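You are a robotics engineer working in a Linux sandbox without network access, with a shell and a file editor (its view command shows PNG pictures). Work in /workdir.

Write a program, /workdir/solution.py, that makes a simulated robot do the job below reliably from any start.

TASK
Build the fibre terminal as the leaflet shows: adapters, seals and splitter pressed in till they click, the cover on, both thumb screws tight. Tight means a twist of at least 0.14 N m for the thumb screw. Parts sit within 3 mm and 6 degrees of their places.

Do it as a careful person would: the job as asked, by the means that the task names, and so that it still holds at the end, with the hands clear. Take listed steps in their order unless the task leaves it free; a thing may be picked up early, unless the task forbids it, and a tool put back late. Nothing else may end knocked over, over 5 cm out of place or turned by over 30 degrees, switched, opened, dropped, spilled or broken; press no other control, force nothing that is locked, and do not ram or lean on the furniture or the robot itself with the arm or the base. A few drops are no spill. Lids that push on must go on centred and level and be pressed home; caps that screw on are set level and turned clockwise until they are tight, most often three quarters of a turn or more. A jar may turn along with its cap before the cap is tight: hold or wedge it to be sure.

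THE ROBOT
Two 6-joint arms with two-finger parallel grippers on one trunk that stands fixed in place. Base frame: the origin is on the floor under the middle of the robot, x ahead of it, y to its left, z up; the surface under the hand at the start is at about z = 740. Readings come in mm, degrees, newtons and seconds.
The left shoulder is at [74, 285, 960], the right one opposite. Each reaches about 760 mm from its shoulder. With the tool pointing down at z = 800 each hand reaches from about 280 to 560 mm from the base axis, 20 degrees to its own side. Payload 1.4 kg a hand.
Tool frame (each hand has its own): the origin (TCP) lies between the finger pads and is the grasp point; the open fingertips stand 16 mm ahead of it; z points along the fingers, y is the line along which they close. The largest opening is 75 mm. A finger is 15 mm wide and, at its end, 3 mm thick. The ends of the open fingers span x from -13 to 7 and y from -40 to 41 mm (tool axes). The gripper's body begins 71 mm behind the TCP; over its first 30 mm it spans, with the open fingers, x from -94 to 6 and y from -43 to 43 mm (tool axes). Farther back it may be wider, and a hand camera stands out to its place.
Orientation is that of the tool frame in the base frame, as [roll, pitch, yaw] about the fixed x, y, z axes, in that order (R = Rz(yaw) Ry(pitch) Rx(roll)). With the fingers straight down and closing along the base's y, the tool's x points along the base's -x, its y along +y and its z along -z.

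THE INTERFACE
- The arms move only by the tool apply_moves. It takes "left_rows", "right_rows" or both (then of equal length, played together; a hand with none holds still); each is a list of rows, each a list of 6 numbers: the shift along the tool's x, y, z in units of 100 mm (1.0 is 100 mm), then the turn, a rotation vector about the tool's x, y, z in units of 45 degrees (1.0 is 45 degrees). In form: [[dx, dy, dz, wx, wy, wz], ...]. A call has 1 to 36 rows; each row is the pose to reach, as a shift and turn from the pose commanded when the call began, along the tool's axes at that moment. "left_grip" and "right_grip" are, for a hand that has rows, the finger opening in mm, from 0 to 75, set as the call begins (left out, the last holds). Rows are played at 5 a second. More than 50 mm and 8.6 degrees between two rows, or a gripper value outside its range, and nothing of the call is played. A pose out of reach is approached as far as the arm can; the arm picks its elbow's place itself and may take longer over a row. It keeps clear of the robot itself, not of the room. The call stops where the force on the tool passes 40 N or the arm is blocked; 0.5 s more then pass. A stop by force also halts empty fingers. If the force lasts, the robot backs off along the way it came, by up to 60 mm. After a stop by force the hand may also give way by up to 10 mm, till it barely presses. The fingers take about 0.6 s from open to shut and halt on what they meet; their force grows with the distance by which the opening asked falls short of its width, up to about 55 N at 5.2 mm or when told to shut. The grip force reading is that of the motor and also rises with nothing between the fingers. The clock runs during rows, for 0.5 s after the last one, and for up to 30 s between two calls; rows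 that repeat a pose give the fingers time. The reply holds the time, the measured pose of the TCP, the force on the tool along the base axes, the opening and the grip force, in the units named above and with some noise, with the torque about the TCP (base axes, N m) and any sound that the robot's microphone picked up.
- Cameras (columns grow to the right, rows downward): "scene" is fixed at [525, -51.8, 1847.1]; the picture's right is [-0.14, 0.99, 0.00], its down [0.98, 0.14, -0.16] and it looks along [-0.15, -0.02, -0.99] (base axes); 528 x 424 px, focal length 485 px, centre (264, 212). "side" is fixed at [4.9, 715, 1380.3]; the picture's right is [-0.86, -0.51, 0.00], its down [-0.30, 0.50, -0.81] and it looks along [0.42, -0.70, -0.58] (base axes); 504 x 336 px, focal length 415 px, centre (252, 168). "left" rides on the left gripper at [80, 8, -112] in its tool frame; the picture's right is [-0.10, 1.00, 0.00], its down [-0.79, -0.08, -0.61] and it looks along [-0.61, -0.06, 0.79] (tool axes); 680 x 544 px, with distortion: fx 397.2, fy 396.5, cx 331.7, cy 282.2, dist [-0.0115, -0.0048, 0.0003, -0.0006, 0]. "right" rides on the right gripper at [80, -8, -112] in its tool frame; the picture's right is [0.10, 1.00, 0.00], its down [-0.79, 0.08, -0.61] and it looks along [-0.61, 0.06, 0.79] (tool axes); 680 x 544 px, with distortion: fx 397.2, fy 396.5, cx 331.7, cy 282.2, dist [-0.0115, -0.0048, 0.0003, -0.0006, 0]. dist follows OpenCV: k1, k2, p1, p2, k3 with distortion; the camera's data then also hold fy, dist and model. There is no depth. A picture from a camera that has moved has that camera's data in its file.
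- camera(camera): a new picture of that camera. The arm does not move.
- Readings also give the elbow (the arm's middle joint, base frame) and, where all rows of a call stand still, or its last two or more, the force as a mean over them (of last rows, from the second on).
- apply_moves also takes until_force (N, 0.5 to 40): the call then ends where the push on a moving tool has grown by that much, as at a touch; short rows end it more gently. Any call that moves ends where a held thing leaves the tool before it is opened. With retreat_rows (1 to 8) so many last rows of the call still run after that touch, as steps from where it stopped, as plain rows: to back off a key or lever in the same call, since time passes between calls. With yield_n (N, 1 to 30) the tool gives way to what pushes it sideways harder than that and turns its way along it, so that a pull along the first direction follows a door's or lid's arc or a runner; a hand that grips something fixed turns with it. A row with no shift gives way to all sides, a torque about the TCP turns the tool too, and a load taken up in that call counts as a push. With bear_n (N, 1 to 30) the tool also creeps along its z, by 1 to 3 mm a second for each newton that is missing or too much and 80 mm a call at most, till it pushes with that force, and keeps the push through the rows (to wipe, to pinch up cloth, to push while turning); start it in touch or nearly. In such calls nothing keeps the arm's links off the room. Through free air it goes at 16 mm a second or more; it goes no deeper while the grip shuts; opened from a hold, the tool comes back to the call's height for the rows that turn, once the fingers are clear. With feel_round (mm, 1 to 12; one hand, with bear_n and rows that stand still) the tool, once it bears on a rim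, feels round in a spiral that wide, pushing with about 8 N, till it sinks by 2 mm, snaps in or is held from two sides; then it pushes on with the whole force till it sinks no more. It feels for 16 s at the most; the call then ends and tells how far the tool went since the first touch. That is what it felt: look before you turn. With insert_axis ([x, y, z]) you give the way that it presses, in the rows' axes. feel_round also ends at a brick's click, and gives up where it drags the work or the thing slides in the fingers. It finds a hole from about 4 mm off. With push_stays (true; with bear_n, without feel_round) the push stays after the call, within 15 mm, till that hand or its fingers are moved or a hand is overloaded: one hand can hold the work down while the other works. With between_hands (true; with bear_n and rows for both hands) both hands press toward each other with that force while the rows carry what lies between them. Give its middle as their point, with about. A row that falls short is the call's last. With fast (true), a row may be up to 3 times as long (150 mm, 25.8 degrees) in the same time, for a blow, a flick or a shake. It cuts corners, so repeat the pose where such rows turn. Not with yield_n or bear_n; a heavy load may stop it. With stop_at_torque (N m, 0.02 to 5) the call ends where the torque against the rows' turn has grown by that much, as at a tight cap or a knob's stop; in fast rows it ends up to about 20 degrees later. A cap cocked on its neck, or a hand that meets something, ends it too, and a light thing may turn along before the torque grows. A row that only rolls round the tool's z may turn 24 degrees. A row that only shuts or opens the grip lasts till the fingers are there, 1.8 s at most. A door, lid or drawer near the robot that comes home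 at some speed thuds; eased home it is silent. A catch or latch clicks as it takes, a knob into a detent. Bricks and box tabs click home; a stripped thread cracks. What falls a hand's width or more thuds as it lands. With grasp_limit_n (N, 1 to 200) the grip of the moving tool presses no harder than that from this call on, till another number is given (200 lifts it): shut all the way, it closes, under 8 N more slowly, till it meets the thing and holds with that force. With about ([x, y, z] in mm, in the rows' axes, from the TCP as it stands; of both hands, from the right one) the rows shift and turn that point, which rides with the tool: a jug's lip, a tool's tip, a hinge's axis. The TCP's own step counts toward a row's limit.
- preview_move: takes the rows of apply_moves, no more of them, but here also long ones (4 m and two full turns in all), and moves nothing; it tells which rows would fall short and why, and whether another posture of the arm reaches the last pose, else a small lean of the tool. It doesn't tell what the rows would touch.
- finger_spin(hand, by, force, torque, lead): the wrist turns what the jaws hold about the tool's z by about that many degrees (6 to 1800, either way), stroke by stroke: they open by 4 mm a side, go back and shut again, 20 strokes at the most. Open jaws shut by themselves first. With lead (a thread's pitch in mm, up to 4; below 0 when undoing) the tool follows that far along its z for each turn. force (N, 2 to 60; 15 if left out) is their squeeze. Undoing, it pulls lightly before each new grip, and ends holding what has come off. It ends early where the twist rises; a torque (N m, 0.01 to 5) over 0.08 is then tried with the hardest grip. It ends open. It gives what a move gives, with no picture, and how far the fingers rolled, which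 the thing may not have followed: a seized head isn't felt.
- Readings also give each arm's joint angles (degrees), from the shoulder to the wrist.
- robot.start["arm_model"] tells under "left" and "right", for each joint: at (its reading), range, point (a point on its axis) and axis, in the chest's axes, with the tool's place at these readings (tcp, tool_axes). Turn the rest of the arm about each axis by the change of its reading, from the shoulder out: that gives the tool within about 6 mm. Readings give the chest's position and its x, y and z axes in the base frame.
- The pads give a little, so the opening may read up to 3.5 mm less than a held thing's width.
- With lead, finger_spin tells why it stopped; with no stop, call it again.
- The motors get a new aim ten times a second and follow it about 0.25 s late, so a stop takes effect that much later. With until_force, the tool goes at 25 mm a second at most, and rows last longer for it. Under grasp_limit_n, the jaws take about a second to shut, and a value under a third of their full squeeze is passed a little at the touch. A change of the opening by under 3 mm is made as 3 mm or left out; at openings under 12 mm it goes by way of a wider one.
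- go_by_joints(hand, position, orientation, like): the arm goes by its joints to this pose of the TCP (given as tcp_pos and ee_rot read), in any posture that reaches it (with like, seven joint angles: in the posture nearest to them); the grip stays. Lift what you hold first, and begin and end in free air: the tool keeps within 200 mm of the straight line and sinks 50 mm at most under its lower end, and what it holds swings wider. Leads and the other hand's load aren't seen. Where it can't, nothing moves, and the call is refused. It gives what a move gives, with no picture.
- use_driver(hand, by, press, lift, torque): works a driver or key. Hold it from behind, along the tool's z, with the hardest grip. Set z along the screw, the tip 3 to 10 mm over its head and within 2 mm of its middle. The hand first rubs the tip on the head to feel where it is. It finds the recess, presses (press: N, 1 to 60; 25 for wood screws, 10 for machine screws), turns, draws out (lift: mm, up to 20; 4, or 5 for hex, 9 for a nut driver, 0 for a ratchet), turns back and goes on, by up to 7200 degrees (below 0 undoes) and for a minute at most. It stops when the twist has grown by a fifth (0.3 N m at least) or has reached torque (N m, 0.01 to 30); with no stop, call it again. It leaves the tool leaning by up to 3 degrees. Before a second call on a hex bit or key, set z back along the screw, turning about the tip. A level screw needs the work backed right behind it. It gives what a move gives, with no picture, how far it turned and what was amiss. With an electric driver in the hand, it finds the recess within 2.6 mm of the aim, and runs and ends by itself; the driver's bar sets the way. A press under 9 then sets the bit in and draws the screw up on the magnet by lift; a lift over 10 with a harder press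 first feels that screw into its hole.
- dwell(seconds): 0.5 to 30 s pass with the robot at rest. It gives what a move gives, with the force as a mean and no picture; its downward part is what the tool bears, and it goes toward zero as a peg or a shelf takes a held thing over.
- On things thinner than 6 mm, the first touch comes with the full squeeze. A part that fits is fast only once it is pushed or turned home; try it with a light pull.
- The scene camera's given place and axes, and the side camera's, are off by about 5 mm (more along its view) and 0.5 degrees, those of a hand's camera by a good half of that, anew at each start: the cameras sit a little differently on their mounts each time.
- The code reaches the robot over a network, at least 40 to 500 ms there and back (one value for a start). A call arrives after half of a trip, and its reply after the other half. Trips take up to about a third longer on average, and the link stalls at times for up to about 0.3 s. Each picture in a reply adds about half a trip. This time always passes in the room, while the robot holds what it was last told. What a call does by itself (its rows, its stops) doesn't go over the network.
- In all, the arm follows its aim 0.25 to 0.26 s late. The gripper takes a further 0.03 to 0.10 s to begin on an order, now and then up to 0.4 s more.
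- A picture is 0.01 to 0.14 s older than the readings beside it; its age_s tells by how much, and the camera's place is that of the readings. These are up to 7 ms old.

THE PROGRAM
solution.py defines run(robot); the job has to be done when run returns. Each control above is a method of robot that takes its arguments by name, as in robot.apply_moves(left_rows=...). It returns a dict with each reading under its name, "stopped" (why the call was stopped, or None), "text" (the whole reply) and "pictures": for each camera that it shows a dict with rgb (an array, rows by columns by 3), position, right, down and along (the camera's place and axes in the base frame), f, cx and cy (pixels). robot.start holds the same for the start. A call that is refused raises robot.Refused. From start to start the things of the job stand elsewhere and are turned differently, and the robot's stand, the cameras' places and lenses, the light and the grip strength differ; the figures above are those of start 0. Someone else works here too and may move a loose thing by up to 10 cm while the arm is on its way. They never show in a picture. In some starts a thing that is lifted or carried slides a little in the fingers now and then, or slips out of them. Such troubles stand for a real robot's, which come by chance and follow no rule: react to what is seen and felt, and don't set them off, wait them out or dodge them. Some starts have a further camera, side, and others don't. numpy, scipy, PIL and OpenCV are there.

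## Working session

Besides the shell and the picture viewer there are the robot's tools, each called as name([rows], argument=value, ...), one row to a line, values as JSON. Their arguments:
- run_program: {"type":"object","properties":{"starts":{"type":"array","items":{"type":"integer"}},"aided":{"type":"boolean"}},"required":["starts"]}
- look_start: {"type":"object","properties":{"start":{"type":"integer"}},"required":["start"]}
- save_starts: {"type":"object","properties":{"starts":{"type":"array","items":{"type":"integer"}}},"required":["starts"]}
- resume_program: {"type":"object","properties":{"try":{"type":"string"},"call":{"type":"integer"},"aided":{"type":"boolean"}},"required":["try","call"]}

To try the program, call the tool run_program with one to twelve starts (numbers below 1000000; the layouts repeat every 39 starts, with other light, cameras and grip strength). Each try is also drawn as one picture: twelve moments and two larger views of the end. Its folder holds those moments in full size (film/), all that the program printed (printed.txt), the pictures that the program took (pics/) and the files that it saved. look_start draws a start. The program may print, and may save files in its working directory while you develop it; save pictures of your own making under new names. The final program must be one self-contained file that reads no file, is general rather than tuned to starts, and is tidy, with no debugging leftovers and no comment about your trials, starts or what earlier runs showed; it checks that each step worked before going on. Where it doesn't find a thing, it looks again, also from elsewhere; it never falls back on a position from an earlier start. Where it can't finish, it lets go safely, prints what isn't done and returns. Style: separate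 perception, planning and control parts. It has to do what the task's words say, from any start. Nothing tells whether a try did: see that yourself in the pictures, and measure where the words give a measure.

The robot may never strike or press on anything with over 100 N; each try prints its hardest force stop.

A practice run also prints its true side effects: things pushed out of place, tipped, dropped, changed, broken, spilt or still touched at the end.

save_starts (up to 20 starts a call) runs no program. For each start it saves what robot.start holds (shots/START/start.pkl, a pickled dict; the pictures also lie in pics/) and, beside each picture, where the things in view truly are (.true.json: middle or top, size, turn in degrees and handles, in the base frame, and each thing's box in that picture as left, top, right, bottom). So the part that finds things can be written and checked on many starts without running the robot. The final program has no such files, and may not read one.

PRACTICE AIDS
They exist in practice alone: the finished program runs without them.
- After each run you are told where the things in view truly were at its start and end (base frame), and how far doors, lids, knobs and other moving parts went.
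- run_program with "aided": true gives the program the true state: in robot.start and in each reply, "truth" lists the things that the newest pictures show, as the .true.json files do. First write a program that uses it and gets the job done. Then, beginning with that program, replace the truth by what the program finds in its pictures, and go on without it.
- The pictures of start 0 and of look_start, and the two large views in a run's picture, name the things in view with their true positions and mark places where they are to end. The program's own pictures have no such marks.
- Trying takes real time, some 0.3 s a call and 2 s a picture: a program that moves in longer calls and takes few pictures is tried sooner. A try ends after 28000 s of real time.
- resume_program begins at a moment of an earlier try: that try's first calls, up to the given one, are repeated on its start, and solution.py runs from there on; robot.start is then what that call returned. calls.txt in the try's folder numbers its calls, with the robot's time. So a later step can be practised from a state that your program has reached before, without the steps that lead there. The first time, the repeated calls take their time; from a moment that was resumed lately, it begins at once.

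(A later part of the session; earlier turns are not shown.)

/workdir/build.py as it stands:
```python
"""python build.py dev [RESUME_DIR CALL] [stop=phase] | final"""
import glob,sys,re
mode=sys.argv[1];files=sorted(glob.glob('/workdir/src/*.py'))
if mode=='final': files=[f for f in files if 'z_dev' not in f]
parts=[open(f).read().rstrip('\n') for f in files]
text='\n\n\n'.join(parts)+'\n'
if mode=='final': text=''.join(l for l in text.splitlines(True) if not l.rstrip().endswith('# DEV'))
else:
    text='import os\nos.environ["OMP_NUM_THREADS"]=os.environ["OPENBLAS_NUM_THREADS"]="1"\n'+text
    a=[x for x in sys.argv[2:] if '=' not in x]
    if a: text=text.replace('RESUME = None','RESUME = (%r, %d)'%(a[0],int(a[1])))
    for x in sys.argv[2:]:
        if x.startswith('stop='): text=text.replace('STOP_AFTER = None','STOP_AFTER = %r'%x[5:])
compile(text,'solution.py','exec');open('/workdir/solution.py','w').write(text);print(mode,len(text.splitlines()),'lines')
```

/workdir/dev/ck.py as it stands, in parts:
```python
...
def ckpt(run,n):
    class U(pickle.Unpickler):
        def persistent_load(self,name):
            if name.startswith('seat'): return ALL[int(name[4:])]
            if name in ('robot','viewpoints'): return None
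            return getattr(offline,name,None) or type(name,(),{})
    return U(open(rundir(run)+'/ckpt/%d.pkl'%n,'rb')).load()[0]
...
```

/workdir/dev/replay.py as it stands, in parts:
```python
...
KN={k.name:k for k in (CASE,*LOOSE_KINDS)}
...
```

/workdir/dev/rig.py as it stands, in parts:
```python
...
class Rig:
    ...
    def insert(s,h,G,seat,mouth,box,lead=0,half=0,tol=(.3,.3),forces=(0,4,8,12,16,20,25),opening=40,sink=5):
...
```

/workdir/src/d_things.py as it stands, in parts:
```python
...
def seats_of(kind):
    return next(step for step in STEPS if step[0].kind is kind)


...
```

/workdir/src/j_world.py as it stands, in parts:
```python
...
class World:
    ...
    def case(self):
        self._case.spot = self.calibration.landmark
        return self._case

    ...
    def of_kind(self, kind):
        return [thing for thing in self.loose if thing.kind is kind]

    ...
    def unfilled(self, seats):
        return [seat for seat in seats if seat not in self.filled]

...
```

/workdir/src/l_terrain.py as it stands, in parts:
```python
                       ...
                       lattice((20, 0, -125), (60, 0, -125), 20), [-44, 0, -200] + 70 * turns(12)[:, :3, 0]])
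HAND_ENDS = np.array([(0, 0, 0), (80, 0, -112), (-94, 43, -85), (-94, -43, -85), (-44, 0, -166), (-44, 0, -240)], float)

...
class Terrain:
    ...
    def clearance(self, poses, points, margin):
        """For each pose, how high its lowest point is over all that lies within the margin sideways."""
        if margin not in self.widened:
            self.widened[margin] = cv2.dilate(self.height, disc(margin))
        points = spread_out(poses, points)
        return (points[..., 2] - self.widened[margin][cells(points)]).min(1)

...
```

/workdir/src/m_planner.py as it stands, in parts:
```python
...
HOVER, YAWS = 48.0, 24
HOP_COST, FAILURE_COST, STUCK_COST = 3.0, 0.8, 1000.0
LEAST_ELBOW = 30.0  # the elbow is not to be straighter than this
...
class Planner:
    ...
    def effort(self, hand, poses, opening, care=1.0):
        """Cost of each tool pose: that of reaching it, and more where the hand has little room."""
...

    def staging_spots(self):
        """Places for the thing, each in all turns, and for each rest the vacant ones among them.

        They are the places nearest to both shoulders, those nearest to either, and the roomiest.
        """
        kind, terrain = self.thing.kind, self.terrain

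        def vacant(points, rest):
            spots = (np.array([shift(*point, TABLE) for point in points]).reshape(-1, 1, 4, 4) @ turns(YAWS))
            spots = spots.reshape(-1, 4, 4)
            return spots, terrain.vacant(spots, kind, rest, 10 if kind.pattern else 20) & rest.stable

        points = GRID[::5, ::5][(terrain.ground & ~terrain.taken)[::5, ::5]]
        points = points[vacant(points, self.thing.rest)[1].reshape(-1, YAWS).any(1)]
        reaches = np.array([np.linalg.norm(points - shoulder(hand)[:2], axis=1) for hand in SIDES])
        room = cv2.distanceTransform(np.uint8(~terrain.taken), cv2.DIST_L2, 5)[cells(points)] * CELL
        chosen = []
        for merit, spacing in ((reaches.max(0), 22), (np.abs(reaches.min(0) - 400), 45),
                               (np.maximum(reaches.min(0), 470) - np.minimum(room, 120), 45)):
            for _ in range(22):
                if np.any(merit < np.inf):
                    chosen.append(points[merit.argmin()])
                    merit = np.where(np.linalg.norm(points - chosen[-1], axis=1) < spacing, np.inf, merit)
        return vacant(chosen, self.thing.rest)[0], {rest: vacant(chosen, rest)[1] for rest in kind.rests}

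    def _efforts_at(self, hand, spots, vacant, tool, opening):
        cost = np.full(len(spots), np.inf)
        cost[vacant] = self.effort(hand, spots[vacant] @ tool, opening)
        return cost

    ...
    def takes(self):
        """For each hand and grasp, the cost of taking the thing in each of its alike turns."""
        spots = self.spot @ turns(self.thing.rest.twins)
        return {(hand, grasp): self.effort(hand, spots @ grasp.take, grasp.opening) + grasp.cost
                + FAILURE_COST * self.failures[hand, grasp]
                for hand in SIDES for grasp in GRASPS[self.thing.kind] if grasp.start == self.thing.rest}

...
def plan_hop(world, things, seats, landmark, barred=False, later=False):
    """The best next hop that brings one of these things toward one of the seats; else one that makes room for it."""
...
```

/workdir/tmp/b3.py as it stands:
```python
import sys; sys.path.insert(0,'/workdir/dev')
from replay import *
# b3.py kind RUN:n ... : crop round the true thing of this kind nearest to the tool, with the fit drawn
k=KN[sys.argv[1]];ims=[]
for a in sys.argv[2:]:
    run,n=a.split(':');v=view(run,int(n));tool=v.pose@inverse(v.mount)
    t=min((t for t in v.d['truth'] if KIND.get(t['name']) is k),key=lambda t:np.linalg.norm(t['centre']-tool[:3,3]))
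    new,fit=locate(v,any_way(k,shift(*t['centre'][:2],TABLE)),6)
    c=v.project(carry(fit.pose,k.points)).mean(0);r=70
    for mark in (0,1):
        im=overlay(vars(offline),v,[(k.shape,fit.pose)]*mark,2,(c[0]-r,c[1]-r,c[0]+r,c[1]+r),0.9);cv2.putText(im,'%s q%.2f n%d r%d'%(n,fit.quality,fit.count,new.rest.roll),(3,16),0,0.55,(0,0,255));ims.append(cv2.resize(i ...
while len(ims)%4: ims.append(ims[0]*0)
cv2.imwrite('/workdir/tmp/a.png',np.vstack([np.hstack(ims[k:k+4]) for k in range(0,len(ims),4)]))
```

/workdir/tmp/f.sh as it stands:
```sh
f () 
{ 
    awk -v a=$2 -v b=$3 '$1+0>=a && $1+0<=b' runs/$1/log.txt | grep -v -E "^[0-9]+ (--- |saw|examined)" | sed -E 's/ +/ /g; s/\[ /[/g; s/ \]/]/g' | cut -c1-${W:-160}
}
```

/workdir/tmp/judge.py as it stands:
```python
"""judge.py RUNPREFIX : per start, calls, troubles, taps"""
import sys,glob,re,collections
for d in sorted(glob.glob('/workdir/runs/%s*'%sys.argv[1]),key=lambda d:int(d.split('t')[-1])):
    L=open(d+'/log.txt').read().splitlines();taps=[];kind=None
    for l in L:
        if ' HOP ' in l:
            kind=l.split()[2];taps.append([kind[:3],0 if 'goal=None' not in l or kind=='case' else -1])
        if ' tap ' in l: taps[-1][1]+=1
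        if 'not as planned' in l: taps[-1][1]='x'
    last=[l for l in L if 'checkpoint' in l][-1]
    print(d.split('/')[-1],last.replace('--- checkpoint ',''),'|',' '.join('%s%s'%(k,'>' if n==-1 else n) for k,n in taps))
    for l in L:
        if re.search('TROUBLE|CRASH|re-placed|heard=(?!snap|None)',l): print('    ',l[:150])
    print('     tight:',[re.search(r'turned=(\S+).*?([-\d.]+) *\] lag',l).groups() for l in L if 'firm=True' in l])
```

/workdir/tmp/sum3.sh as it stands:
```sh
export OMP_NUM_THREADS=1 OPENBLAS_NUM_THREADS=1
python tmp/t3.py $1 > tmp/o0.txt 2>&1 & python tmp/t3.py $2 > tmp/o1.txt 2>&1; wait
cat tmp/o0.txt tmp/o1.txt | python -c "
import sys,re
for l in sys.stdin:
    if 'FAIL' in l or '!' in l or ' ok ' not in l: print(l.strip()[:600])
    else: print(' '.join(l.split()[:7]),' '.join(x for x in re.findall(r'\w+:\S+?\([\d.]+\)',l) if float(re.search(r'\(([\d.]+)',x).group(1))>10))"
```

View /workdir/tmp/a.png

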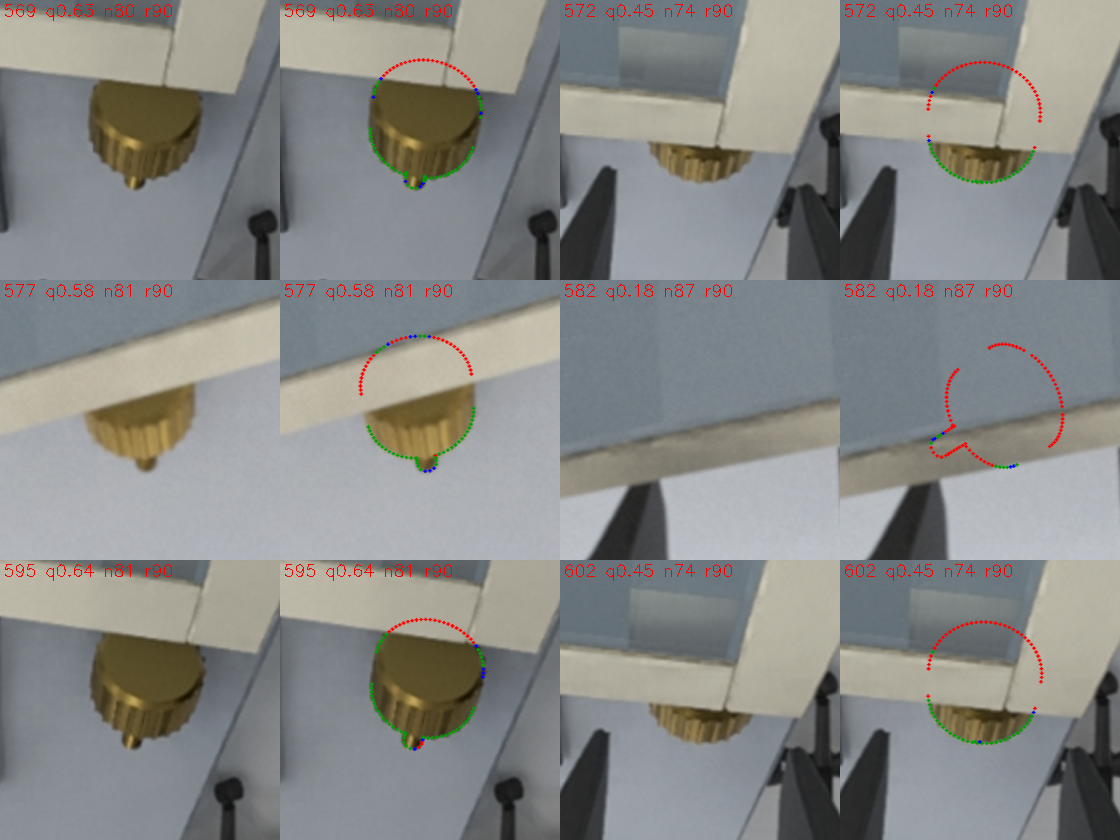

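```bash
cd /workdir && python - <<'E'
def sub(f,a,b):
    s=open('src/'+f).read();assert s.count(a)==1,(f,a,s.count(a));open('src/'+f,'w').write(s.replace(a,b))
sub('l_terrain.py','HAND_ENDS =','SIGHT_LINE = np.linspace((6, 0, 0), (80, 0, -112), 13)\nHAND_ENDS =')
sub('m_planner.py','HOP_COST, FAILURE_COST, STUCK_COST = 3.0, 0.8, 1000.0','HOP_COST, HIDDEN_COST, FAILURE_COST, STUCK_COST = 3.0, 5.0, 0.8, 1000.0')
sub('m_planner.py','''    def staging_spots(self):''','''    def table_effort(self, hand, poses, opening):
        """The same at a thing on the table, and more where something stands between it and the hand's camera."""
        cost = self.effort(hand, poses, opening)
        able = np.flatnonzero(cost < np.inf)
        cost[able[self.terrain.clearance(poses[able], SIGHT_LINE, 2) < -2]] += HIDDEN_COST
        return cost

    def staging_spots(self):''')
sub('m_planner.py','cost[vacant] = self.effort(hand, spots[vacant] @ tool, opening)','cost[vacant] = self.table_effort(hand, spots[vacant] @ tool, opening)')
sub('m_planner.py','{(hand, grasp): self.effort(hand, spots @ grasp.take','{(hand, grasp): self.table_effort(hand, spots @ grasp.take')
E
cat > tmp/c7.py <<'E'
import sys; sys.path.insert(0,'/workdir/dev')
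from ck import *
job=ckpt(sys.argv[1],int(sys.argv[2]));w=job.world;w.failures=Counter()
for t in w.of_kind(KN[sys.argv[3]]):
    h=plan_hop(w,[t],w.unfilled(seats_of(t.kind)),w.case.spot);print(t.middle,h and (h.hand,h.cost,h.goal,-np.degrees(np.arcsin(h.grasp.take[2,0]))))
E
python tmp/c7.py 038_start20 565 screw; grep -H -B12 "TROUBLE.*left the tool" runs/0[23]*/log.txt | grep -E "HOP|gripped|TROUBLE" | sed -E 's/ +/ /g' | cut -c1-120 | tail -40; grep -h -i -E "slip|slid|someone|moved" runs/038*/calls.txt | head
```

```text
[280.05  40.32 751.66] ('left', np.float64(3.0313351599651654), None, np.float64(7.016709298534876e-15))
[447.83 -90.57 751.95] ('right', np.float64(3.119453941802052), None, np.float64(7.016709298534876e-15))
runs/033_start1/log.txt-533 HOP cover left cost=1.78 at=[447.55 119.65 751.82] rolls=[0 0] tilt=24.0 askew=False goal=0 
runs/033_start1/log.txt-542 gripped cover width=13.5 due=14 off=[ 0.53 -0.34 -0.23 0.07 -0.14 -0.21]
runs/033_start1/log.txt:545 TROUBLE the left arm stopped short: stopped in row 5 (left hand): the held thing left the to
runs/033_start1/log.txt-638 HOP cover left cost=1.78 at=[419.88 121.18 751.66] rolls=[0 0] tilt=24.0 askew=False goal=0 
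runs/033_start1/log.txt-648 gripped cover width=13.5 due=14 off=[ 0.74 -0.09 0.62 -0.12 0.05 0.16]
runs/033_start1/log.txt-652 TROUBLE the case is not where it was
runs/033_start1/log.txt:655 TROUBLE in recovery the left arm stopped short: stopped in row 21 (left hand): the held thin
runs/038_start20/log.txt-505 HOP cover left cost=0.73 at=[470.32 329.12 751.52] rolls=[0 0] tilt=12.0 askew=False goal=0
runs/038_start20/log.txt-514 gripped cover width=13.6 due=14 off=[-0.4 -0.03 -1.16 -0.06 -0.01 0.1 ]
runs/038_start20/log.txt:515 TROUBLE the left arm stopped short: stopped in row 6 (left hand): the held thing left the t
```

```bash
cd /workdir && grep -h "held cover" runs/038_start*/log.txt | sed -E 's/ +/ /g' | cut -c1-150 | awk 'NR%2==1' | head -30; sed -n '513,517p' runs/038_start20/calls.txt | cut -c1-420
```

```text
525 held cover v525 q=0.84 unmoved=0.83 off=[-0.19 0.24 -0.71 -0.17 0.41 0.24] seen=[-0.31 0.25 -0.64 -0.16 0.42 0.23]
531 held cover v531 q=0.82 unmoved=0.82 off=[-0.19 0.24 -0.71 -0.17 0.41 0.24] seen=[ 0.11 0.33 -0.8 -0.12 0.35 0.12]
555 held cover v555 q=0.86 unmoved=0.79 off=[ 0.41 0.38 -1.02 -0.3 0.89 0.15] seen=[ 0.36 0.3 -1.03 -0.2 0.88 0.08]
669 held cover v669 q=0.83 unmoved=0.83 off=[-1.55 0.33 -0.17 -0.51 -0.27 0.19] seen=[-1.55 0.34 -0.19 -0.52 -0.28 0.18]
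688 held cover v688 q=0.79 unmoved=0.68 off=[-0.51 0.07 -0.3 0.03 0.13 0.2 ] seen=[-0.48 -0.23 -0.25 -0.27 0.09 -0.04]
698 held cover v698 q=0.82 unmoved=0.68 off=[-0.51 0.07 -0.3 0.03 0.13 0.2 ] seen=[-0.54 -0.2 -0.25 -0.12 0.1 -0. ]
718 held cover v718 q=0.82 unmoved=0.79 off=[-0.59 -0.2 -0.28 -0.12 0.07 -0.02] seen=[-0.55 -0.18 -0.29 -0.25 0.1 -0.12]
520 held cover v520 q=0.77 unmoved=0.72 off=[-0.57 0.51 -1.14 -0.47 0.13 0.06] seen=[-0.59 0.86 -1.09 0.17 0.17 0.08]
543 held cover v543 q=0.8 unmoved=0.8 off=[-0.61 -0.13 -1.39 -0.03 -0.09 0.21] seen=[-0.92 -0.2 -1.19 -0.19 -0.11 0.23]
554 held cover v554 q=0.84 unmoved=0.82 off=[-0.61 -0.13 -1.39 -0.03 -0.09 0.21] seen=[-0.86 -0.14 -1.25 -0.1 -0.13 0.18]
567 held cover v567 q=0.85 unmoved=0.83 off=[-0.61 -0.13 -1.39 -0.03 -0.09 0.21] seen=[-0.89 -0.16 -1.22 -0.08 -0.14 0.17]
612 held cover v612 q=0.84 unmoved=0.84 off=[-2.32 0.04 -0.63 -0.35 -0.52 -0.29] seen=[-2.28 -0.01 -0.68 -0.45 -0.52 -0.28]
618 held cover v618 q=0.83 unmoved=0.72 off=[-2.32 0.04 -0.63 -0.35 -0.52 -0.29] seen=[-2.41 0.32 -0.64 -0.14 -0.52 -0.32]
640 held cover v640 q=0.84 unmoved=0.72 off=[-2.32 0.04 -0.63 -0.35 -0.52 -0.29] seen=[-2.36 0.26 -0.68 -0.03 -0.58 -0.16]
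534 held cover v534 q=0.83 unmoved=0.83 off=[-0.48 0.33 0.78 0.03 -0.25 0.1 ] seen=[-0.46 0.37 0.77 0.09 -0.25 0.09]
540 held cover v540 q=0.77 unmoved=0.75 off=[-0.48 0.33 0.78 0.03 -0.25 0.1 ] seen=[-0.5 0.48 0.85 0.22 -0.27 0.05]
551 held cover v551 q=0.76 unmoved=0.74 off=[-0.48 0.33 0.78 0.03 -0.25 0.1 ] seen=[-0.48 0.49 0.76 0.23 -0.35 0.09]
571 held cover v571 q=0.81 unmoved=0.8 off=[ 1.51 0.32 0.07 -0.54 -0.11 0.22] seen=[ 1.51 0.3 0.06 -0.58 -0.11 0.23]
577 held cover v577 q=0.83 unmoved=0.81 off=[ 1.51 0.32 0.07 -0.54 -0.11 0.22] seen=[ 1.31 0.43 0.27 -0.45 -0.07 0.15]
592 held cover v592 q=0.83 unmoved=0.82 off=[ 1.51 0.32 0.07 -0.54 -0.11 0.22] seen=[ 1.34 0.4 0.22 -0.44 -0.08 0.11]
609 held cover v609 q=0.86 unmoved=0.82 off=[ 1.51 0.32 0.07 -0.54 -0.11 0.22] seen=[ 1.42 0.32 0.18 -0.42 -0.03 0.12]
513 752.2 s apply_moves
514 754.0 s apply_moves
515 756.2 s apply_moves
516 758.0 s apply_moves
517 759.4 s apply_moves
```

```bash
cd /workdir; python build.py dev; grep -h -B6 "not as planned" runs/038_start1[367]/log.txt | grep -E "HOP|exam" | sed -E 's/ +/ /g' | cut -c1-130
```

```text
dev 2869 lines
65 HOP adapter right cost=0.0 at=[ 323.2 -120.66 744.73] rolls=[0 0] tilt=0.0 askew=False goal=0 to=[377.07 -46.55]
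67 examined adapter 0 at=[ 329.43 -116.38 744.81] yaw=72.05 q=0.06 moved=[6.22 4.28 0.07]
558 HOP screw right cost=0.0 at=[355.57 52.82 751.14] rolls=[90 0] tilt=40.0 askew=False goal=0 to=[444.6 -33.51]
562 examined screw 90 at=[354.78 52.24 751.94] yaw=-28.0 q=0.91 moved=[-0.79 -0.58 0.79]
567 examined screw 90 at=[353.6 52.96 752.15] yaw=153.12 q=0.91 moved=[-1.18 0.73 0.21]
568 HOP screw left cost=0.01 at=[353.6 52.96 752.15] rolls=[90 0] tilt=40.0 askew=False goal=0 to=[444.6 -33.51]
572 examined screw 90 at=[355. 54.22 751.84] yaw=-27.3 q=0.92 moved=[ 1.4 1.25 -0.3 ]
197 HOP adapter right cost=0.44 at=[ 535.29 -373.53 744.45] rolls=[0 0] tilt=12.0 askew=False goal=0 to=[ 338.28 -109.18]
199 examined adapter 0 at=[ 528.45 -379.89 744.43] yaw=173.24 q=0.07 moved=[-6.85 -6.35 -0.02]
654 HOP screw right cost=0.03 at=[ 452.97 -250.99 749.19] rolls=[90 0] tilt=40.0 askew=False goal=1 to=[454.53 -80.99]
658 examined screw 90 at=[ 451.61 -252.73 751.9 ] yaw=-78.24 q=0.87 moved=[-1.36 -1.74 2.71]
661 examined screw 90 at=[ 450.92 -252.31 752.2 ] yaw=103.52 q=0.85 moved=[-0.69 0.43 0.3 ]
662 HOP screw right cost=3.02 at=[ 450.92 -252.31 752.2 ] rolls=[90 90] tilt=0.0 askew=False goal=None to=[ 430. -260.]
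664 examined screw 90 at=[ 451.23 -253.25 752.97] yaw=-77.18 q=0.93 moved=[ 0.31 -0.94 0.77]
```

run_program(starts=[22,23,24,26,27,28], aided=true)

```text
start 22: the program ran to its end; ended at 1507 s after 932 calls; force stops 0; side effects: none; picture: runs/039_start22/film.png
truly, at the start (base frame, mm): terminal case middle [497.0, -57.0, 758.0], turned -93.0 degrees; slack spool middle [578.0, -241.0, 749.0], turned -2.0 degrees; desiccant capsule middle [295.0, -289.0, 749.0], turned 145.0 degrees; splice deck middle [354.0, 255.0, 746.0], turned -100.0 degrees; terminal cover middle [525.0, 246.0, 757.0], turned -72.0 degrees; flanged adapter middle [533.0, -405.0, 745.0], turned 2.0 degrees; flanged adapter middle [378.0, -11.0, 745.0], turned 163.0 degrees; flanged adapter middle [459.0, -215.0, 745.0], turned 82.0 degrees; flanged adapter middle [441.0, -370.0, 745.0], turned -157.0 degrees; cable seal middle [318.0, -145.0, 746.0], turned 3.0 degrees; cable seal middle [403.0, -230.0, 746.0], turned 176.0 degrees; splitter cassette middle [390.0, -296.0, 748.0], turned 21.0 degrees; thumb screw middle [364.0, -125.0, 750.0], turned -65.0 degrees; thumb screw middle [617.0, -350.0, 750.0], turned -49.0 degrees; screw holder middle [330.0, -40.0, 749.0], turned -90.0 degrees
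truly, at the end (base frame, mm): terminal case middle [438.0, 1.0, 758.0], turned -91.0 degrees; slack spool middle [424.0, 26.0, 753.0], turned 178.0 degrees; desiccant capsule middle [424.0, -32.0, 753.0], turned 69.0 degrees; splice deck middle [438.0, 2.0, 769.0], turned 89.0 degrees; terminal cover middle [439.0, 1.0, 787.0], turned -91.0 degrees; flanged adapter middle [374.0, 20.0, 772.0], turned 89.0 degrees; flanged adapter middle [374.0, 56.0, 772.0], turned 89.0 degrees; flanged adapter middle [373.0, -52.0, 772.0], turned 89.0 degrees; flanged adapter middle [373.0, -16.0, 772.0], turned -91.0 degrees; cable seal middle [508.0, 60.0, 768.0], turned -91.0 degrees; cable seal middle [506.0, -60.0, 768.0], turned 89.0 degrees; splitter cassette middle [474.0, 1.0, 752.0], turned 89.0 degrees; thumb screw middle [439.0, 69.0, 783.0], turned -46.0 degrees; thumb screw middle [437.0, -67.0, 783.0], turned 163.0 degrees; orange test plug middle [459.0, 682.0, 745.0], turned -180.0 degrees
The terminal is built.

start 23: the program ran to its end; ended at 1992 s after 1094 calls; force stops 0; side effects: none; picture: runs/039_start23/film.png
truly, at the start (base frame, mm): terminal case middle [572.0, 38.0, 758.0], turned -175.0 degrees; slack spool middle [515.0, -205.0, 749.0], turned -71.0 degrees; desiccant capsule middle [369.0, -396.0, 749.0], turned -28.0 degrees; splice deck middle [379.0, 242.0, 746.0], turned 71.0 degrees; terminal cover middle [527.0, 308.0, 757.0], turned -85.0 degrees; flanged adapter middle [652.0, -180.0, 745.0], turned -46.0 degrees; flanged adapter middle [405.0, -285.0, 745.0], turned -140.0 degrees; flanged adapter middle [419.0, -66.0, 745.0], turned -61.0 degrees; flanged adapter middle [332.0, -81.0, 745.0],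 turned -38.0 degrees; cable seal middle [380.0, 120.0, 746.0], turned -93.0 degrees; cable seal middle [582.0, -333.0, 746.0], turned -66.0 degrees; splitter cassette middle [618.0, -103.0, 748.0], turned -47.0 degrees; thumb screw middle [491.0, -108.0, 750.0], turned -22.0 degrees; thumb screw middle [402.0, -116.0, 750.0], turned 142.0 degrees; screw holder middle [380.0, 10.0, 749.0], turned -90.0 degrees
truly, at the end (base frame, mm): terminal case middle [415.0, -265.0, 758.0], turned 91.0 degrees; slack spool middle [429.0, -289.0, 753.0], turned -116.0 degrees; desiccant capsule middle [429.0, -231.0, 753.0], turned 77.0 degrees; splice deck middle [415.0, -265.0, 769.0], turned 90.0 degrees; terminal cover middle [415.0, -265.0, 787.0], turned 91.0 degrees; flanged adapter middle [479.0, -211.0, 772.0], turned -89.0 degrees; flanged adapter middle [480.0, -247.0, 772.0], turned -90.0 degrees; flanged adapter middle [480.0, -319.0, 772.0], turned -89.0 degrees; flanged adapter middle [480.0, -283.0, 772.0], turned -90.0 degrees; cable seal middle [347.0, -326.0, 768.0], turned -90.0 degrees; cable seal middle [346.0, -206.0, 768.0], turned -90.0 degrees; splitter cassette middle [379.0, -266.0, 752.0], turned -89.0 degrees; thumb screw middle [414.0, -197.0, 783.0], turned -6.0 degrees; thumb screw middle [416.0, -333.0, 783.0], turned 129.0 degrees; red test plug middle [365.0, 732.0, 745.0], turned -180.0 degrees; blue test plug middle [437.0, 732.0, 745.0], turned -180.0 degrees
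The terminal is built.

start 24: the program ran to its end; ended at 2212 s after 1169 calls; force stops 0; side effects: none; picture: runs/039_start24/film.png
truly, at the start (base frame, mm): terminal case middle [505.0, -92.0, 758.0], turned -82.0 degrees; slack spool middle [513.0, -315.0, 749.0], turned -170.0 degrees; desiccant capsule middle [323.0, -240.0, 749.0], turned -85.0 degrees; splice deck middle [416.0, 184.0, 746.0], turned 102.0 degrees; terminal cover middle [575.0, 164.0, 757.0], turned -76.0 degrees; flanged adapter middle [652.0, -74.0, 745.0], turned -71.0 degrees; flanged adapter middle [405.0, -404.0, 745.0], turned -151.0 degrees; flanged adapter middle [344.0, -336.0, 745.0], turned 169.0 degrees; flanged adapter middle [417.0, -327.0, 745.0], turned -156.0 degrees; cable seal middle [551.0, -455.0, 746.0], turned 62.0 degrees; cable seal middle [472.0, -263.0, 746.0], turned -11.0 degrees; splitter cassette middle [746.0, -267.0, 748.0], turned -73.0 degrees; thumb screw middle [384.0, -248.0, 750.0], turned 46.0 degrees; thumb screw middle [317.0, -140.0, 750.0], turned 17.0 degrees; screw holder middle [380.0, -90.0, 749.0], turned -90.0 degrees; red test plug middle [365.0, 632.0, 745.0], turned -180.0 degrees
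truly, at the end (base frame, mm): terminal case middle [418.0, 76.0, 758.0], turned -105.0 degrees; slack spool middle [411.0, 103.0, 753.0], turned 55.0 degrees; desiccant capsule middle [396.0, 46.0, 753.0], turned 68.0 degrees; splice deck middle [418.0, 76.0, 769.0], turned 75.0 degrees; terminal cover middle [418.0, 76.0, 787.0], turned -105.0 degrees; flanged adapter middle [369.0, 144.0, 772.0], turned -105.0 degrees; flanged adapter middle [351.0, 75.0, 772.0], turned -105.0 degrees; flanged adapter middle [342.0, 40.0, 772.0], turned -105.0 degrees; flanged adapter middle [360.0, 109.0, 772.0], turned -105.0 degrees; cable seal middle [469.0, 0.0, 768.0], turned 75.0 degrees; cable seal middle [500.0, 116.0, 768.0], turned 74.0 degrees; splitter cassette middle [453.0, 66.0, 752.0], turned -105.0 degrees; thumb screw middle [435.0, 141.0, 783.0], turned -34.0 degrees; thumb screw middle [401.0, 10.0, 783.0], turned 173.0 degrees; screw holder middle [380.0, -90.0, 749.0], turned -90.0 degrees
The terminal is built.

start 26: the program ran to its end; ended at 2106 s after 1228 calls; force stops 0; side effects: none; picture: runs/039_start26/film.png
truly, at the start (base frame, mm): terminal case middle [506.0, 64.0, 758.0], turned 113.0 degrees; slack spool middle [498.0, -207.0, 749.0], turned -54.0 degrees; desiccant capsule middle [700.0, -278.0, 749.0], turned -16.0 degrees; splice deck middle [419.0, 353.0, 746.0], turned 112.0 degrees; terminal cover middle [594.0, 327.0, 757.0], turned 91.0 degrees; flanged adapter middle [428.0, -225.0, 745.0], turned -164.0 degrees; flanged adapter middle [588.0, -133.0, 745.0], turned -41.0 degrees; flanged adapter middle [404.0, -334.0, 745.0], turned -144.0 degrees; flanged adapter middle [482.0, -119.0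, 745.0], turned 66.0 degrees; cable seal middle [287.0, 216.0, 746.0], turned -157.0 degrees; cable seal middle [405.0, -114.0, 746.0], turned -104.0 degrees; splitter cassette middle [565.0, -392.0, 748.0], turned -109.0 degrees; thumb screw middle [325.0, -286.0, 750.0], turned 148.0 degrees; thumb screw middle [300.0, -145.0, 750.0], turned 172.0 degrees; screw holder middle [330.0, 10.0, 749.0], turned -90.0 degrees
truly, at the end (base frame, mm): terminal case middle [412.0, 113.0, 758.0], turned -63.0 degrees; slack spool middle [389.0, 128.0, 753.0], turned -25.0 degrees; desiccant capsule middle [415.0, 77.0, 753.0], turned 86.0 degrees; splice deck middle [412.0, 113.0, 769.0], turned -63.0 degrees; terminal cover middle [412.0, 113.0, 787.0], turned -63.0 degrees; flanged adapter middle [362.0, 68.0, 772.0], turned -64.0 degrees; flanged adapter middle [329.0, 132.0, 772.0], turned 116.0 degrees; flanged adapter middle [346.0, 100.0, 772.0], turned -64.0 degrees; flanged adapter middle [378.0, 36.0, 772.0], turned 116.0 degrees; cable seal middle [500.0, 90.0, 768.0], turned -64.0 degrees; cable seal middle [446.0, 198.0, 768.0], turned -63.0 degrees; splitter cassette middle [444.0, 129.0, 752.0], turned -63.0 degrees; thumb screw middle [442.0, 52.0, 783.0], turned 167.0 degrees; thumb screw middle [381.0, 174.0, 783.0], turned -47.0 degrees; orange test plug middle [459.0, 732.0, 745.0], turned -180.0 degrees
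The terminal is built.

start 27: the program ran to its end; ended at 2267 s after 1267 calls; force stops 0; side effects: tb screw1 on the floor; picture: runs/039_start27/film.png
truly, at the start (base frame, mm): terminal case middle [567.0, -75.0, 758.0], turned -79.0 degrees; slack spool middle [529.0, -358.0, 749.0], turned 26.0 degrees; desiccant capsule middle [489.0, -224.0, 749.0], turned -127.0 degrees; splice deck middle [372.0, 219.0, 746.0], turned 64.0 degrees; terminal cover middle [581.0, 247.0, 757.0], turned 50.0 degrees; flanged adapter middle [514.0, -422.0, 745.0], turned 38.0 degrees; flanged adapter middle [463.0, -455.0, 745.0], turned -98.0 degrees; flanged adapter middle [468.0, -292.0, 745.0], turned 69.0 degrees; flanged adapter middle [428.0, -228.0, 745.0], turned 117.0 degrees; cable seal middle [435.0, -26.0, 746.0], turned 66.0 degrees; cable seal middle [367.0, -408.0, 746.0], turned 166.0 degrees; splitter cassette middle [708.0, -353.0, 748.0], turned 92.0 degrees; thumb screw middle [347.0, -215.0, 750.0], turned -127.0 degrees; thumb screw middle [388.0, -287.0, 750.0], turned 36.0 degrees; screw holder middle [380.0, -90.0, 749.0], turned -90.0 degrees
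truly, at the end (base frame, mm): terminal case middle [419.0, 83.0, 758.0], turned -106.0 degrees; slack spool middle [412.0, 110.0, 753.0], turned -125.0 degrees; desiccant capsule middle [397.0, 54.0, 753.0], turned 23.0 degrees; splice deck middle [419.0, 84.0, 769.0], turned -105.0 degrees; terminal cover middle [419.0, 83.0, 787.0], turned -105.0 degrees; flanged adapter middle [371.0, 152.0, 772.0], turned 75.0 degrees; flanged adapter middle [352.0, 83.0, 772.0], turned 75.0 degrees; flanged adapter middle [362.0, 117.0, 772.0], turned 75.0 degrees; flanged adapter middle [342.0, 48.0, 772.0], turned 74.0 degrees; cable seal middle [469.0, 7.0, 768.0], turned -106.0 degrees; cable seal middle [501.0, 122.0, 768.0], turned 75.0 degrees; splitter cassette middle [454.0, 73.0, 752.0], turned 74.0 degrees; thumb screw middle [136.0, -175.0, 18.0], turned 133.0 degrees; thumb screw middle [401.0, 17.0, 788.0], turned -163.0 degrees; red test plug middle [365.0, 632.0, 745.0], turned -180.0 degrees; blue test plug middle [437.0, 632.0, 745.0], turned -180.0 degrees
Giving up: a screw is not to be found.
Not done: fit a screw, tighten a screw, tighten a screw

start 28: the program ran to its end; ended at 1768 s after 1022 calls; force stops 0; side effects: none; picture: runs/039_start28/film.png
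truly, at the start (base frame, mm): terminal case middle [584.0, 28.0, 758.0], turned -47.0 degrees; slack spool middle [416.0, -254.0, 749.0], turned 97.0 degrees; desiccant capsule middle [652.0, -206.0, 749.0], turned 61.0 degrees; splice deck middle [414.0, 410.0, 746.0], turned -74.0 degrees; terminal cover middle [619.0, 309.0, 757.0], turned 77.0 degrees; flanged adapter middle [435.0, 149.0, 745.0], turned -126.0 degrees; flanged adapter middle [541.0, -254.0, 745.0], turned -5.0 degrees; flanged adapter middle [431.0, -131.0, 745.0], turned 72.0 degrees; flanged adapter middle [374.0, -91.0, 745.0], turned 138.0 degrees; cable seal middle [438.0, 91.0, 746.0], turned -163.0 degrees; cable seal middle [402.0, -345.0, 746.0], turned 71.0 degrees; splitter cassette middle [514.0, -192.0, 748.0], turned -175.0 degrees; thumb screw middle [415.0, -25.0, 750.0], turned 53.0 degrees; thumb screw middle [335.0, 219.0, 750.0], turned -165.0 degrees; screw holder middle [380.0, 60.0, 749.0], turned -90.0 degrees
truly, at the end (base frame, mm): terminal case middle [419.0, -98.0, 758.0], turned -76.0 degrees; slack spool middle [400.0, -78.0, 753.0], turned 167.0 degrees; desiccant capsule middle [414.0, -134.0, 753.0], turned -105.0 degrees; splice deck middle [419.0, -97.0, 769.0], turned 104.0 degrees; terminal cover middle [420.0, -98.0, 787.0], turned -76.0 degrees; flanged adapter middle [369.0, -166.0, 772.0], turned 103.0 degrees; flanged adapter middle [361.0, -131.0, 772.0], turned 104.0 degrees; flanged adapter middle [352.0, -96.0, 772.0], turned 104.0 degrees; flanged adapter middle [343.0, -61.0, 772.0], turned 104.0 degrees; cable seal middle [500.0, -140.0, 768.0], turned 104.0 degrees; cable seal middle [471.0, -23.0, 768.0], turned -76.0 degrees; splitter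 cassette middle [454.0, -89.0, 752.0], turned 104.0 degrees; thumb screw middle [435.0, -164.0, 783.0], turned 148.0 degrees; thumb screw middle [403.0, -32.0, 783.0], turned -57.0 degrees; screw holder middle [380.0, 60.0, 749.0], turned -90.0 degrees
The terminal is built.
```

```bash
cd /workdir; python tmp/judge.py 039 | cut -c1-230 | awk '!/not to be found/' | head -40; cut -c1-40 tmp/all3.txt | tail -20 | tr '\n' ';' | sed -E 's/ [a-z]{3}:[^;]*//g'; grep -E "HOP screw|TROUBLE|REPLY|examined screw|gripped screw|down screw|held screw|saw screw" runs/039_start27/log.txt | sed -E 's/ +/ /g' | cut -c1-150 | grep -v "heard=snap" | head -60
```

```text
039_start22 927 t=1498.6 real=1896.41 cpu=165.07 mb=416 | ada> cas0 ada1 ada4 ada1 ada1 sea> sea1 sea> sea2 cap1 spo1 spl2 dec1 cov1 scr1 scr1
     33 case re-placed
     tight: [('2235.0', '0.28'), ('2235.0', '0.33')]
039_start23 1089 t=1982.3 real=2509.7 cpu=270.38 mb=479 | spo> ada> cas0 ada2 ada2 ada2 adax ada3 sea> sea1 sea> sea1 cap4 spo1 splx spl> spl1 dec> dec0 dec2 cov> cov2 scr> scr1 scr> scr1
     33 TROUBLE the case is not where it was
     269 case re-placed
     271 case re-placed
     289 case re-placed
     527 case re-placed
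     541 case re-placed
     622 TROUBLE the right arm stopped short: stopped in row 6 (right hand): the held thing left the tool; the commanded pose is now the measured one
     tight: [('2190.0', '0.28'), ('2190.0', '0.34')]
039_start24 1164 t=2201.2 real=2619.03 cpu=228.58 mb=484 | cov> dec> cas0 ada6 ada3 ada1 ada> ada1 seax sea> sea4 sea> sea> sea1 cap10 spo2 spl> spl1 dec1 cov2 scr1 scr> scr1
     364 case re-placed
     tight: [('2235.0', '0.3'), ('2235.0', '0.31')]
039_start26 1223 t=2097.4 real=2669.55 cpu=231.5 mb=558 | cas0 adax ada2 ada1 ada3 ada1 sea> sea1 sea> sea> sea3 cap> cap3 spo1 spl> spl1 dec1 cov> cov1 scr1 scr> scr3
     tight: [('2235.0', '0.33'), ('2227.5', '0.29')]
039_start27 1262 t=2259.7 real=2607.95 cpu=543.77 mb=515 | sea> cov> dec> cas0 ada1 ada1 ada1 ada2 sea> sea1 seax seax seax seax seax seax sea> sea> sea6 cap1 spo1 spl> spl1 dec1 cov1 scr0 scr> scr1
     715 TROUBLE the left arm stopped short: stopped in row 6 (left hand): the held thing left the tool; the commanded pose is now the measured one
     716 REPLY heard=thud stopped=None
     tight: []
039_start28 1017 t=1758.6 real=2312.51 cpu=233.54 mb=489 | ada> ada> spl> scr> cas0 ada1 ada1 ada1 ada2 sea> sea1 sea> sea> sea1 cap> cap1 spo1 spl1 dec1 cov> cov1 scr1 scr2
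     tight: [('2250.0', '0.34'), ('2235.0', '0.3')]
19 3 ok n 18 t 86;18 3 ok n 17 t 71;17 3 ok n 17 t 90;16 3 ok n 20 t 457;15 3 ok n 26 t 161;14 3 ok n 18 t 107;13 3 ok n 18 t 94;12 3 ok n 17 t 128;11 3 ok n 22 t 112;10 3 ok n 22 t 128;9 3 ok n 21 t 114;8 3 ok n 26 t 187;7 3 ok n 18 t 73;6 3 ok n 26 t 159;5 3 ok n 24 t 129;4 3 ok n 18 t 82;3 3 ok n 20 t 100;2 3 ok n 20 t 116;1 3 ok n 17 t 64;0 3 ok n 17 t 68;35 saw screw 90 at=[ 340.74 -209.25 749.92] yaw=-124.91 q=0.78 d=4.09 old=None
35 saw screw 64 at=[ 394.93 -294.11 751.24] yaw=31.82 q=0.77 d=4.13 old=None
137 saw screw 90 at=[ 396.04 -294.6 751.06] yaw=36.78 q=0.9 d=2.39 old=[ 1.1 -0.5 -0.17]
216 saw screw 90 at=[ 340.19 -207.72 750.12] yaw=-125.63 q=0.92 d=3.3 old=[-0.55 1.53 0.2 ]
317 saw screw 90 at=[ 340.04 -210.14 754.07] yaw=-126.55 q=0.89 d=2.7 old=[-0.15 -2.42 3.95]
704 HOP screw left cost=0.0 at=[ 340.04 -210.14 754.07] rolls=[90 0] tilt=40.0 askew=False goal=0 to=[435.99 147.73]
706 examined screw 90 at=[ 341.02 -208.56 752.28] yaw=-126.38 q=0.92 moved=[ 0.98 1.58 -1.79]
709 examined screw 90 at=[ 340.86 -210.27 751.74] yaw=-126.85 q=0.93 moved=[-0.16 -1.7 -0.54]
714 gripped screw width=20.3 due=21.5 off=[ 0.35 0.59 0.08 0.03 -0.09 0.14]
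715 REPLY heard=None stopped=stopped in row 6 (left hand): the held thing left the tool; the commanded pose is now the measured one
715 TROUBLE the left arm stopped short: stopped in row 6 (left hand): the held thing left the tool; the commanded pose is now the measured one
716 REPLY heard=thud stopped=None
718 HOP screw right cost=3.01 at=[ 396.04 -294.6 751.06] rolls=[90 90] tilt=0.0 askew=False goal=None to=[ 410. -290.]
722 examined screw 90 at=[ 395.51 -295.55 751.08] yaw=36.3 q=0.9 moved=[-0.53 -0.94 0.02]
725 examined screw 90 at=[ 395.28 -295. 752.03] yaw=36.42 q=0.85 moved=[-0.22 0.54 0.95]
728 gripped screw width=20.6 due=21.5 off=[ 0.84 0.74 0.35 0.03 -0.26 -0.09]
730 held screw v730 q=0.89 unmoved=0.78 off=[-0.12 -0.12 0.88 0. 0.23 -0.18] seen=[-1.15 -0.02 2.8 0. -0. -0.29]
732 held screw v732 q=0.93 unmoved=0.82 off=[-0.12 -0.12 0.88 0. 0.23 -0.18] seen=[-1.08 0.01 2.26 -0. 1.02 -0.24]
734 down screw off=[-0.51 -0.69 0.84 0.02 0.09 0.1 ]
737 examined screw 90 at=[ 409.67 -290.68 750.93] yaw=-165.04 q=0.91 moved=[-0.33 -0.68 0.23]
737 HOP screw right cost=0.0 at=[ 409.67 -290.68 750.93] rolls=[90 0] tilt=40.0 askew=False goal=1 to=[399.89 16.61]
739 examined screw 90 at=[ 409.67 -290.71 752.61] yaw=-163.92 q=0.93 moved=[ 0. -0.03 1.67]
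741 examined screw 90 at=[ 409.96 -290.86 752.31] yaw=-165.08 q=0.94 moved=[ 0.29 -0.15 -0.3 ]
746 gripped screw width=20.3 due=21.5 off=[ 0.43 0.62 -0.37 0.16 -0.22 0.1 ]
748 held screw v748 q=0.96 unmoved=0.96 off=[-0.45 0.01 0.26 0. 0.38 0. ] seen=[-0.38 0.01 0.34 -0. 0.63 -0. ]
750 held screw v750 q=0.93 unmoved=0.87 off=[-0.45 0.01 0.26 0. 0.38 0. ] seen=[ 0.44 -0.09 -0.76 0.1 0.84 0.12]
754 held screw v754 q=0.95 unmoved=0.92 off=[-0.45 0.01 0.26 0. 0.38 0. ] seen=[ 0.04 0.01 -0.24 0.06 0.64 0.07]
764 held screw v764 q=0.97 unmoved=0.87 off=[-0.45 0.01 0.26 0. 0.38 0. ] seen=[-0.55 0.06 0.21 -0.05 -0.32 -0.06]
833 TROUBLE a screw is not to be found
904 TROUBLE a screw is not to be found
975 TROUBLE a screw is not to be found
1046 TROUBLE a screw is not to be found
1117 TROUBLE a screw is not to be found
1188 TROUBLE a screw is not to be found
1259 TROUBLE a screw is not to be found
```

```bash
cd /workdir && cat >> tmp/f.sh <<'E'
g(){ awk -v a=$2 -v b=$3 '$1+0>=a && $1+0<=b' runs/$1/log.txt | grep -E "$4" | sed -E 's/ +/ /g; s/\[ /[/g; s/ \]/]/g' | cut -c1-${W:-150}; }
E
. tmp/f.sh; g 039_start27 310 420 "HOP|examined|not as|saw seal" | head -40; echo; g 039_start23 1 60 "case|TROUB" | head -34
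```

```text
313 examined seal 0 at=[321.12 -101.09 748.61] yaw=-149.82 q=0.91 moved=[1.12 -1.09 0.41]
313 HOP seal left cost=0.0 at=[321.12 -101.09 748.61] rolls=[0 0] tilt=0.0 askew=False goal=0 to=[500.29 120.97]
317 examined seal 0 at=[322.13 -102.31 749.19] yaw=-150.24 q=0.91 moved=[1.01 -1.22 0.58]
322 examined seal 0 at=[321.61 -103.64 749.66] yaw=-150.28 q=0.89 moved=[-0.52 -1.33 0.47]
351 HOP seal left cost=5.23 at=[430.47 -68.67 746.64] rolls=[90 0] tilt=35.0 askew=False goal=None to=[320. 140.]
353 examined seal 90 at=[430.47 -69.85 747.42] yaw=165.67 q=0.73 moved=[0. -1.18 0.77]
358 examined seal 90 at=[430.4 -68.56 747.26] yaw=-14.01 q=0.37 moved=[-0.07 1.29 -0.15]
359 not as planned
361 saw seal 90 at=[431.35 -70.13 746.06] yaw=165.73 q=0.98 d=4.03 old=None
361 HOP seal left cost=6.02 at=[431.35 -70.13 746.06] rolls=[90 0] tilt=35.0 askew=False goal=None to=[320. 140.]
363 examined seal 90 at=[429.95 -70.15 747.21] yaw=165.14 q=0.74 moved=[-1.41 -0.01 1.15]
366 examined seal 90 at=[430.22 -68.93 746.8] yaw=-14.33 q=0.4 moved=[0.28 1.22 -0.41]
367 not as planned
369 saw seal 90 at=[431.05 -70.08 746.02] yaw=165.38 q=0.98 d=4.01 old=None
369 HOP seal left cost=6.82 at=[431.05 -70.08 746.02] rolls=[90 0] tilt=35.0 askew=False goal=None to=[320. 140.]
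371 examined seal 0 at=[430.33 -69.07 746.14] yaw=165.12 q=0.7 moved=[-0.72 1.01 0.12]
371 not as planned
371 HOP seal right cost=0.78 at=[430.33 -69.07 746.14] rolls=[0 0] tilt=12.0 askew=False goal=0 to=[467.74 5.76]
375 examined seal 90 at=[431.68 -70.35 745.57] yaw=164.74 q=0.96 moved=[1.35 -1.28 -0.57]
375 not as planned
375 HOP seal left cost=7.64 at=[431.68 -70.35 745.57] rolls=[90 0] tilt=35.0 askew=False goal=None to=[320. 160.]
379 examined seal 90 at=[431.07 -68.42 746.89] yaw=-15.02 q=0.77 moved=[-0.61 1.93 1.32]
379 not as planned
379 HOP seal right cost=3.69 at=[431.07 -68.42 746.89] rolls=[90 0] tilt=40.0 askew=False goal=None to=[330. -80.]
383 examined seal 90 at=[431.26 -68.81 746.8] yaw=165.09 q=0.95 moved=[0.18 -0.39 -0.09]
383 not as planned
383 HOP seal right cost=7.7 at=[431.26 -68.81 746.8] rolls=[90 90] tilt=0.0 askew=False goal=None to=[430. -60.]
385 examined seal 90 at=[430.52 -69.8 747.] yaw=164.68 q=0.97 moved=[-0.74 -1. 0.2]
388 examined seal 90 at=[430.5 -69.96 747.21] yaw=164.47 q=0.95 moved=[-0.02 -0.15 0.21]
399 examined seal 90 at=[428.62 -61.57 746.63] yaw=14.81 q=0.96 moved=[-1.38 -1.57 -0.02]
399 HOP seal right cost=3.74 at=[428.62 -61.57 746.63] rolls=[90 0] tilt=-37.0 askew=False goal=None to=[330. -50.]
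401 examined seal 90 at=[428.59 -61.21 747.8] yaw=15.13 q=0.96 moved=[-0.04 0.36 1.16]
405 examined seal 90 at=[428.7 -61.35 748.12] yaw=15.36 q=0.97 moved=[0.11 -0.15 0.33]
417 examined seal 0 at=[328.21 -50.06 748.49] yaw=-135.06 q=0.97 moved=[-1.79 -0.06 0.29]
417 HOP seal left cost=0.58 at=[328.21 -50.06 748.49] rolls=[0 0] tilt=12.0 askew=False goal=0 to=[468.39 6.41]

5 case v5 quality=0.9 n=848 doubt=23.19 off=[-0.88 2.25 -4.67 -0.61 -1.37 3.83]
7 case v7 quality=0.88 n=809 doubt=2.85 off=[0.36 2.12 2.5 0.39 0.24 -0.1]
9 case v9 quality=0.9 n=851 doubt=2.39 off=[-1.57 -0.06 -0.82 -0. 0.03 0.03]
11 case v11 quality=0.87 n=716 doubt=1.96 off=[0.16 0.94 0.47 0.04 0.15 0.11]
13 case v13 quality=0.87 n=677 doubt=1.68 off=[0.12 1.22 0.5 -0.07 0.16 0.08]
15 case v15 quality=0.87 n=725 doubt=2.16 off=[-1.56 -0.36 0.9 0.09 0.03 -0.1]
17 case v17 quality=0.87 n=776 doubt=1.94 off=[-0.05 0.82 -1.27 -0.04 -0.04 -0.14]
21 case v21 quality=0.44 n=817 doubt=19.6 off=[-28.95 -27.54 0.56 -6.51 0.4 -1.89]
23 case v23 quality=0.37 n=717 doubt=23.61 off=[-6.05 -26.24 7.32 -3.79 -2.32 -3.95]
25 case v25 quality=0.43 n=828 doubt=21.47 off=[-28.97 -31.54 -4.18 -5.85 0.42 -1.39]
27 case v27 quality=0.38 n=753 doubt=21.86 off=[-24.56 -21.49 7.18 -3.08 -1.17 -3.45]
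29 case v29 quality=0.41 n=505 doubt=19.78 off=[-13.38 -6.4 8.38 -1.33 -2.37 -3.4]
31 case v31 quality=0.37 n=706 doubt=23.3 off=[-23.94 -16.84 4.23 -0.26 -1.27 -6.38]
33 case v33 quality=0.43 n=812 doubt=21.84 off=[-23.33 -32.32 -4.06 -6.22 1. -1.61]
33 TROUBLE the case is not where it was
38 case v38 quality=0.45 n=479 doubt=28.79 off=[-40.86 -4.84 3.63 0.2 -0.59 -4.5]
40 case v40 quality=0.86 n=692 doubt=26.02 off=[2.26 -28.5 12.07 -5.88 2.46 -2.95]
42 case v42 quality=0.9 n=798 doubt=4.7 off=[0.43 -2.43 -5.01 0.42 -1.12 0.18]
44 case v44 quality=0.89 n=823 doubt=1.74 off=[0.03 1.29 -1.17 0.01 -0.04 -0.2]
46 case v46 quality=0.89 n=604 doubt=2.05 off=[-2.3 1.22 0.27 0.28 0.1 -0.06]
48 case v48 quality=0.88 n=735 doubt=1.74 off=[-3.42 -0.89 4.57 -0.18 0.52 -0.08]
50 case v50 quality=0.91 n=839 doubt=1.57 off=[4.11 2.65 -4.3 0.19 -0.44 0.07]
52 case v52 quality=0.87 n=787 doubt=1.56 off=[0.74 -0.39 -0.77 -0.32 -0.04 0.01]
54 case v54 quality=0.88 n=734 doubt=1.67 off=[1.63 -0.67 -1.15 0.25 -0.17 -0.06]
56 case v56 quality=0.91 n=346 doubt=1.99 off=[-0.53 1.53 0.37 0.16 0.06 0.16]
58 case v58 quality=0.79 n=507 doubt=2.43 off=[3.99 1.78 -5.61 0.38 -0.47 0.18]
60 case v60 quality=0.92 n=397 doubt=1.63 off=[1.49 -0.59 -1.27 -0.22 -0.5 0.]
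```

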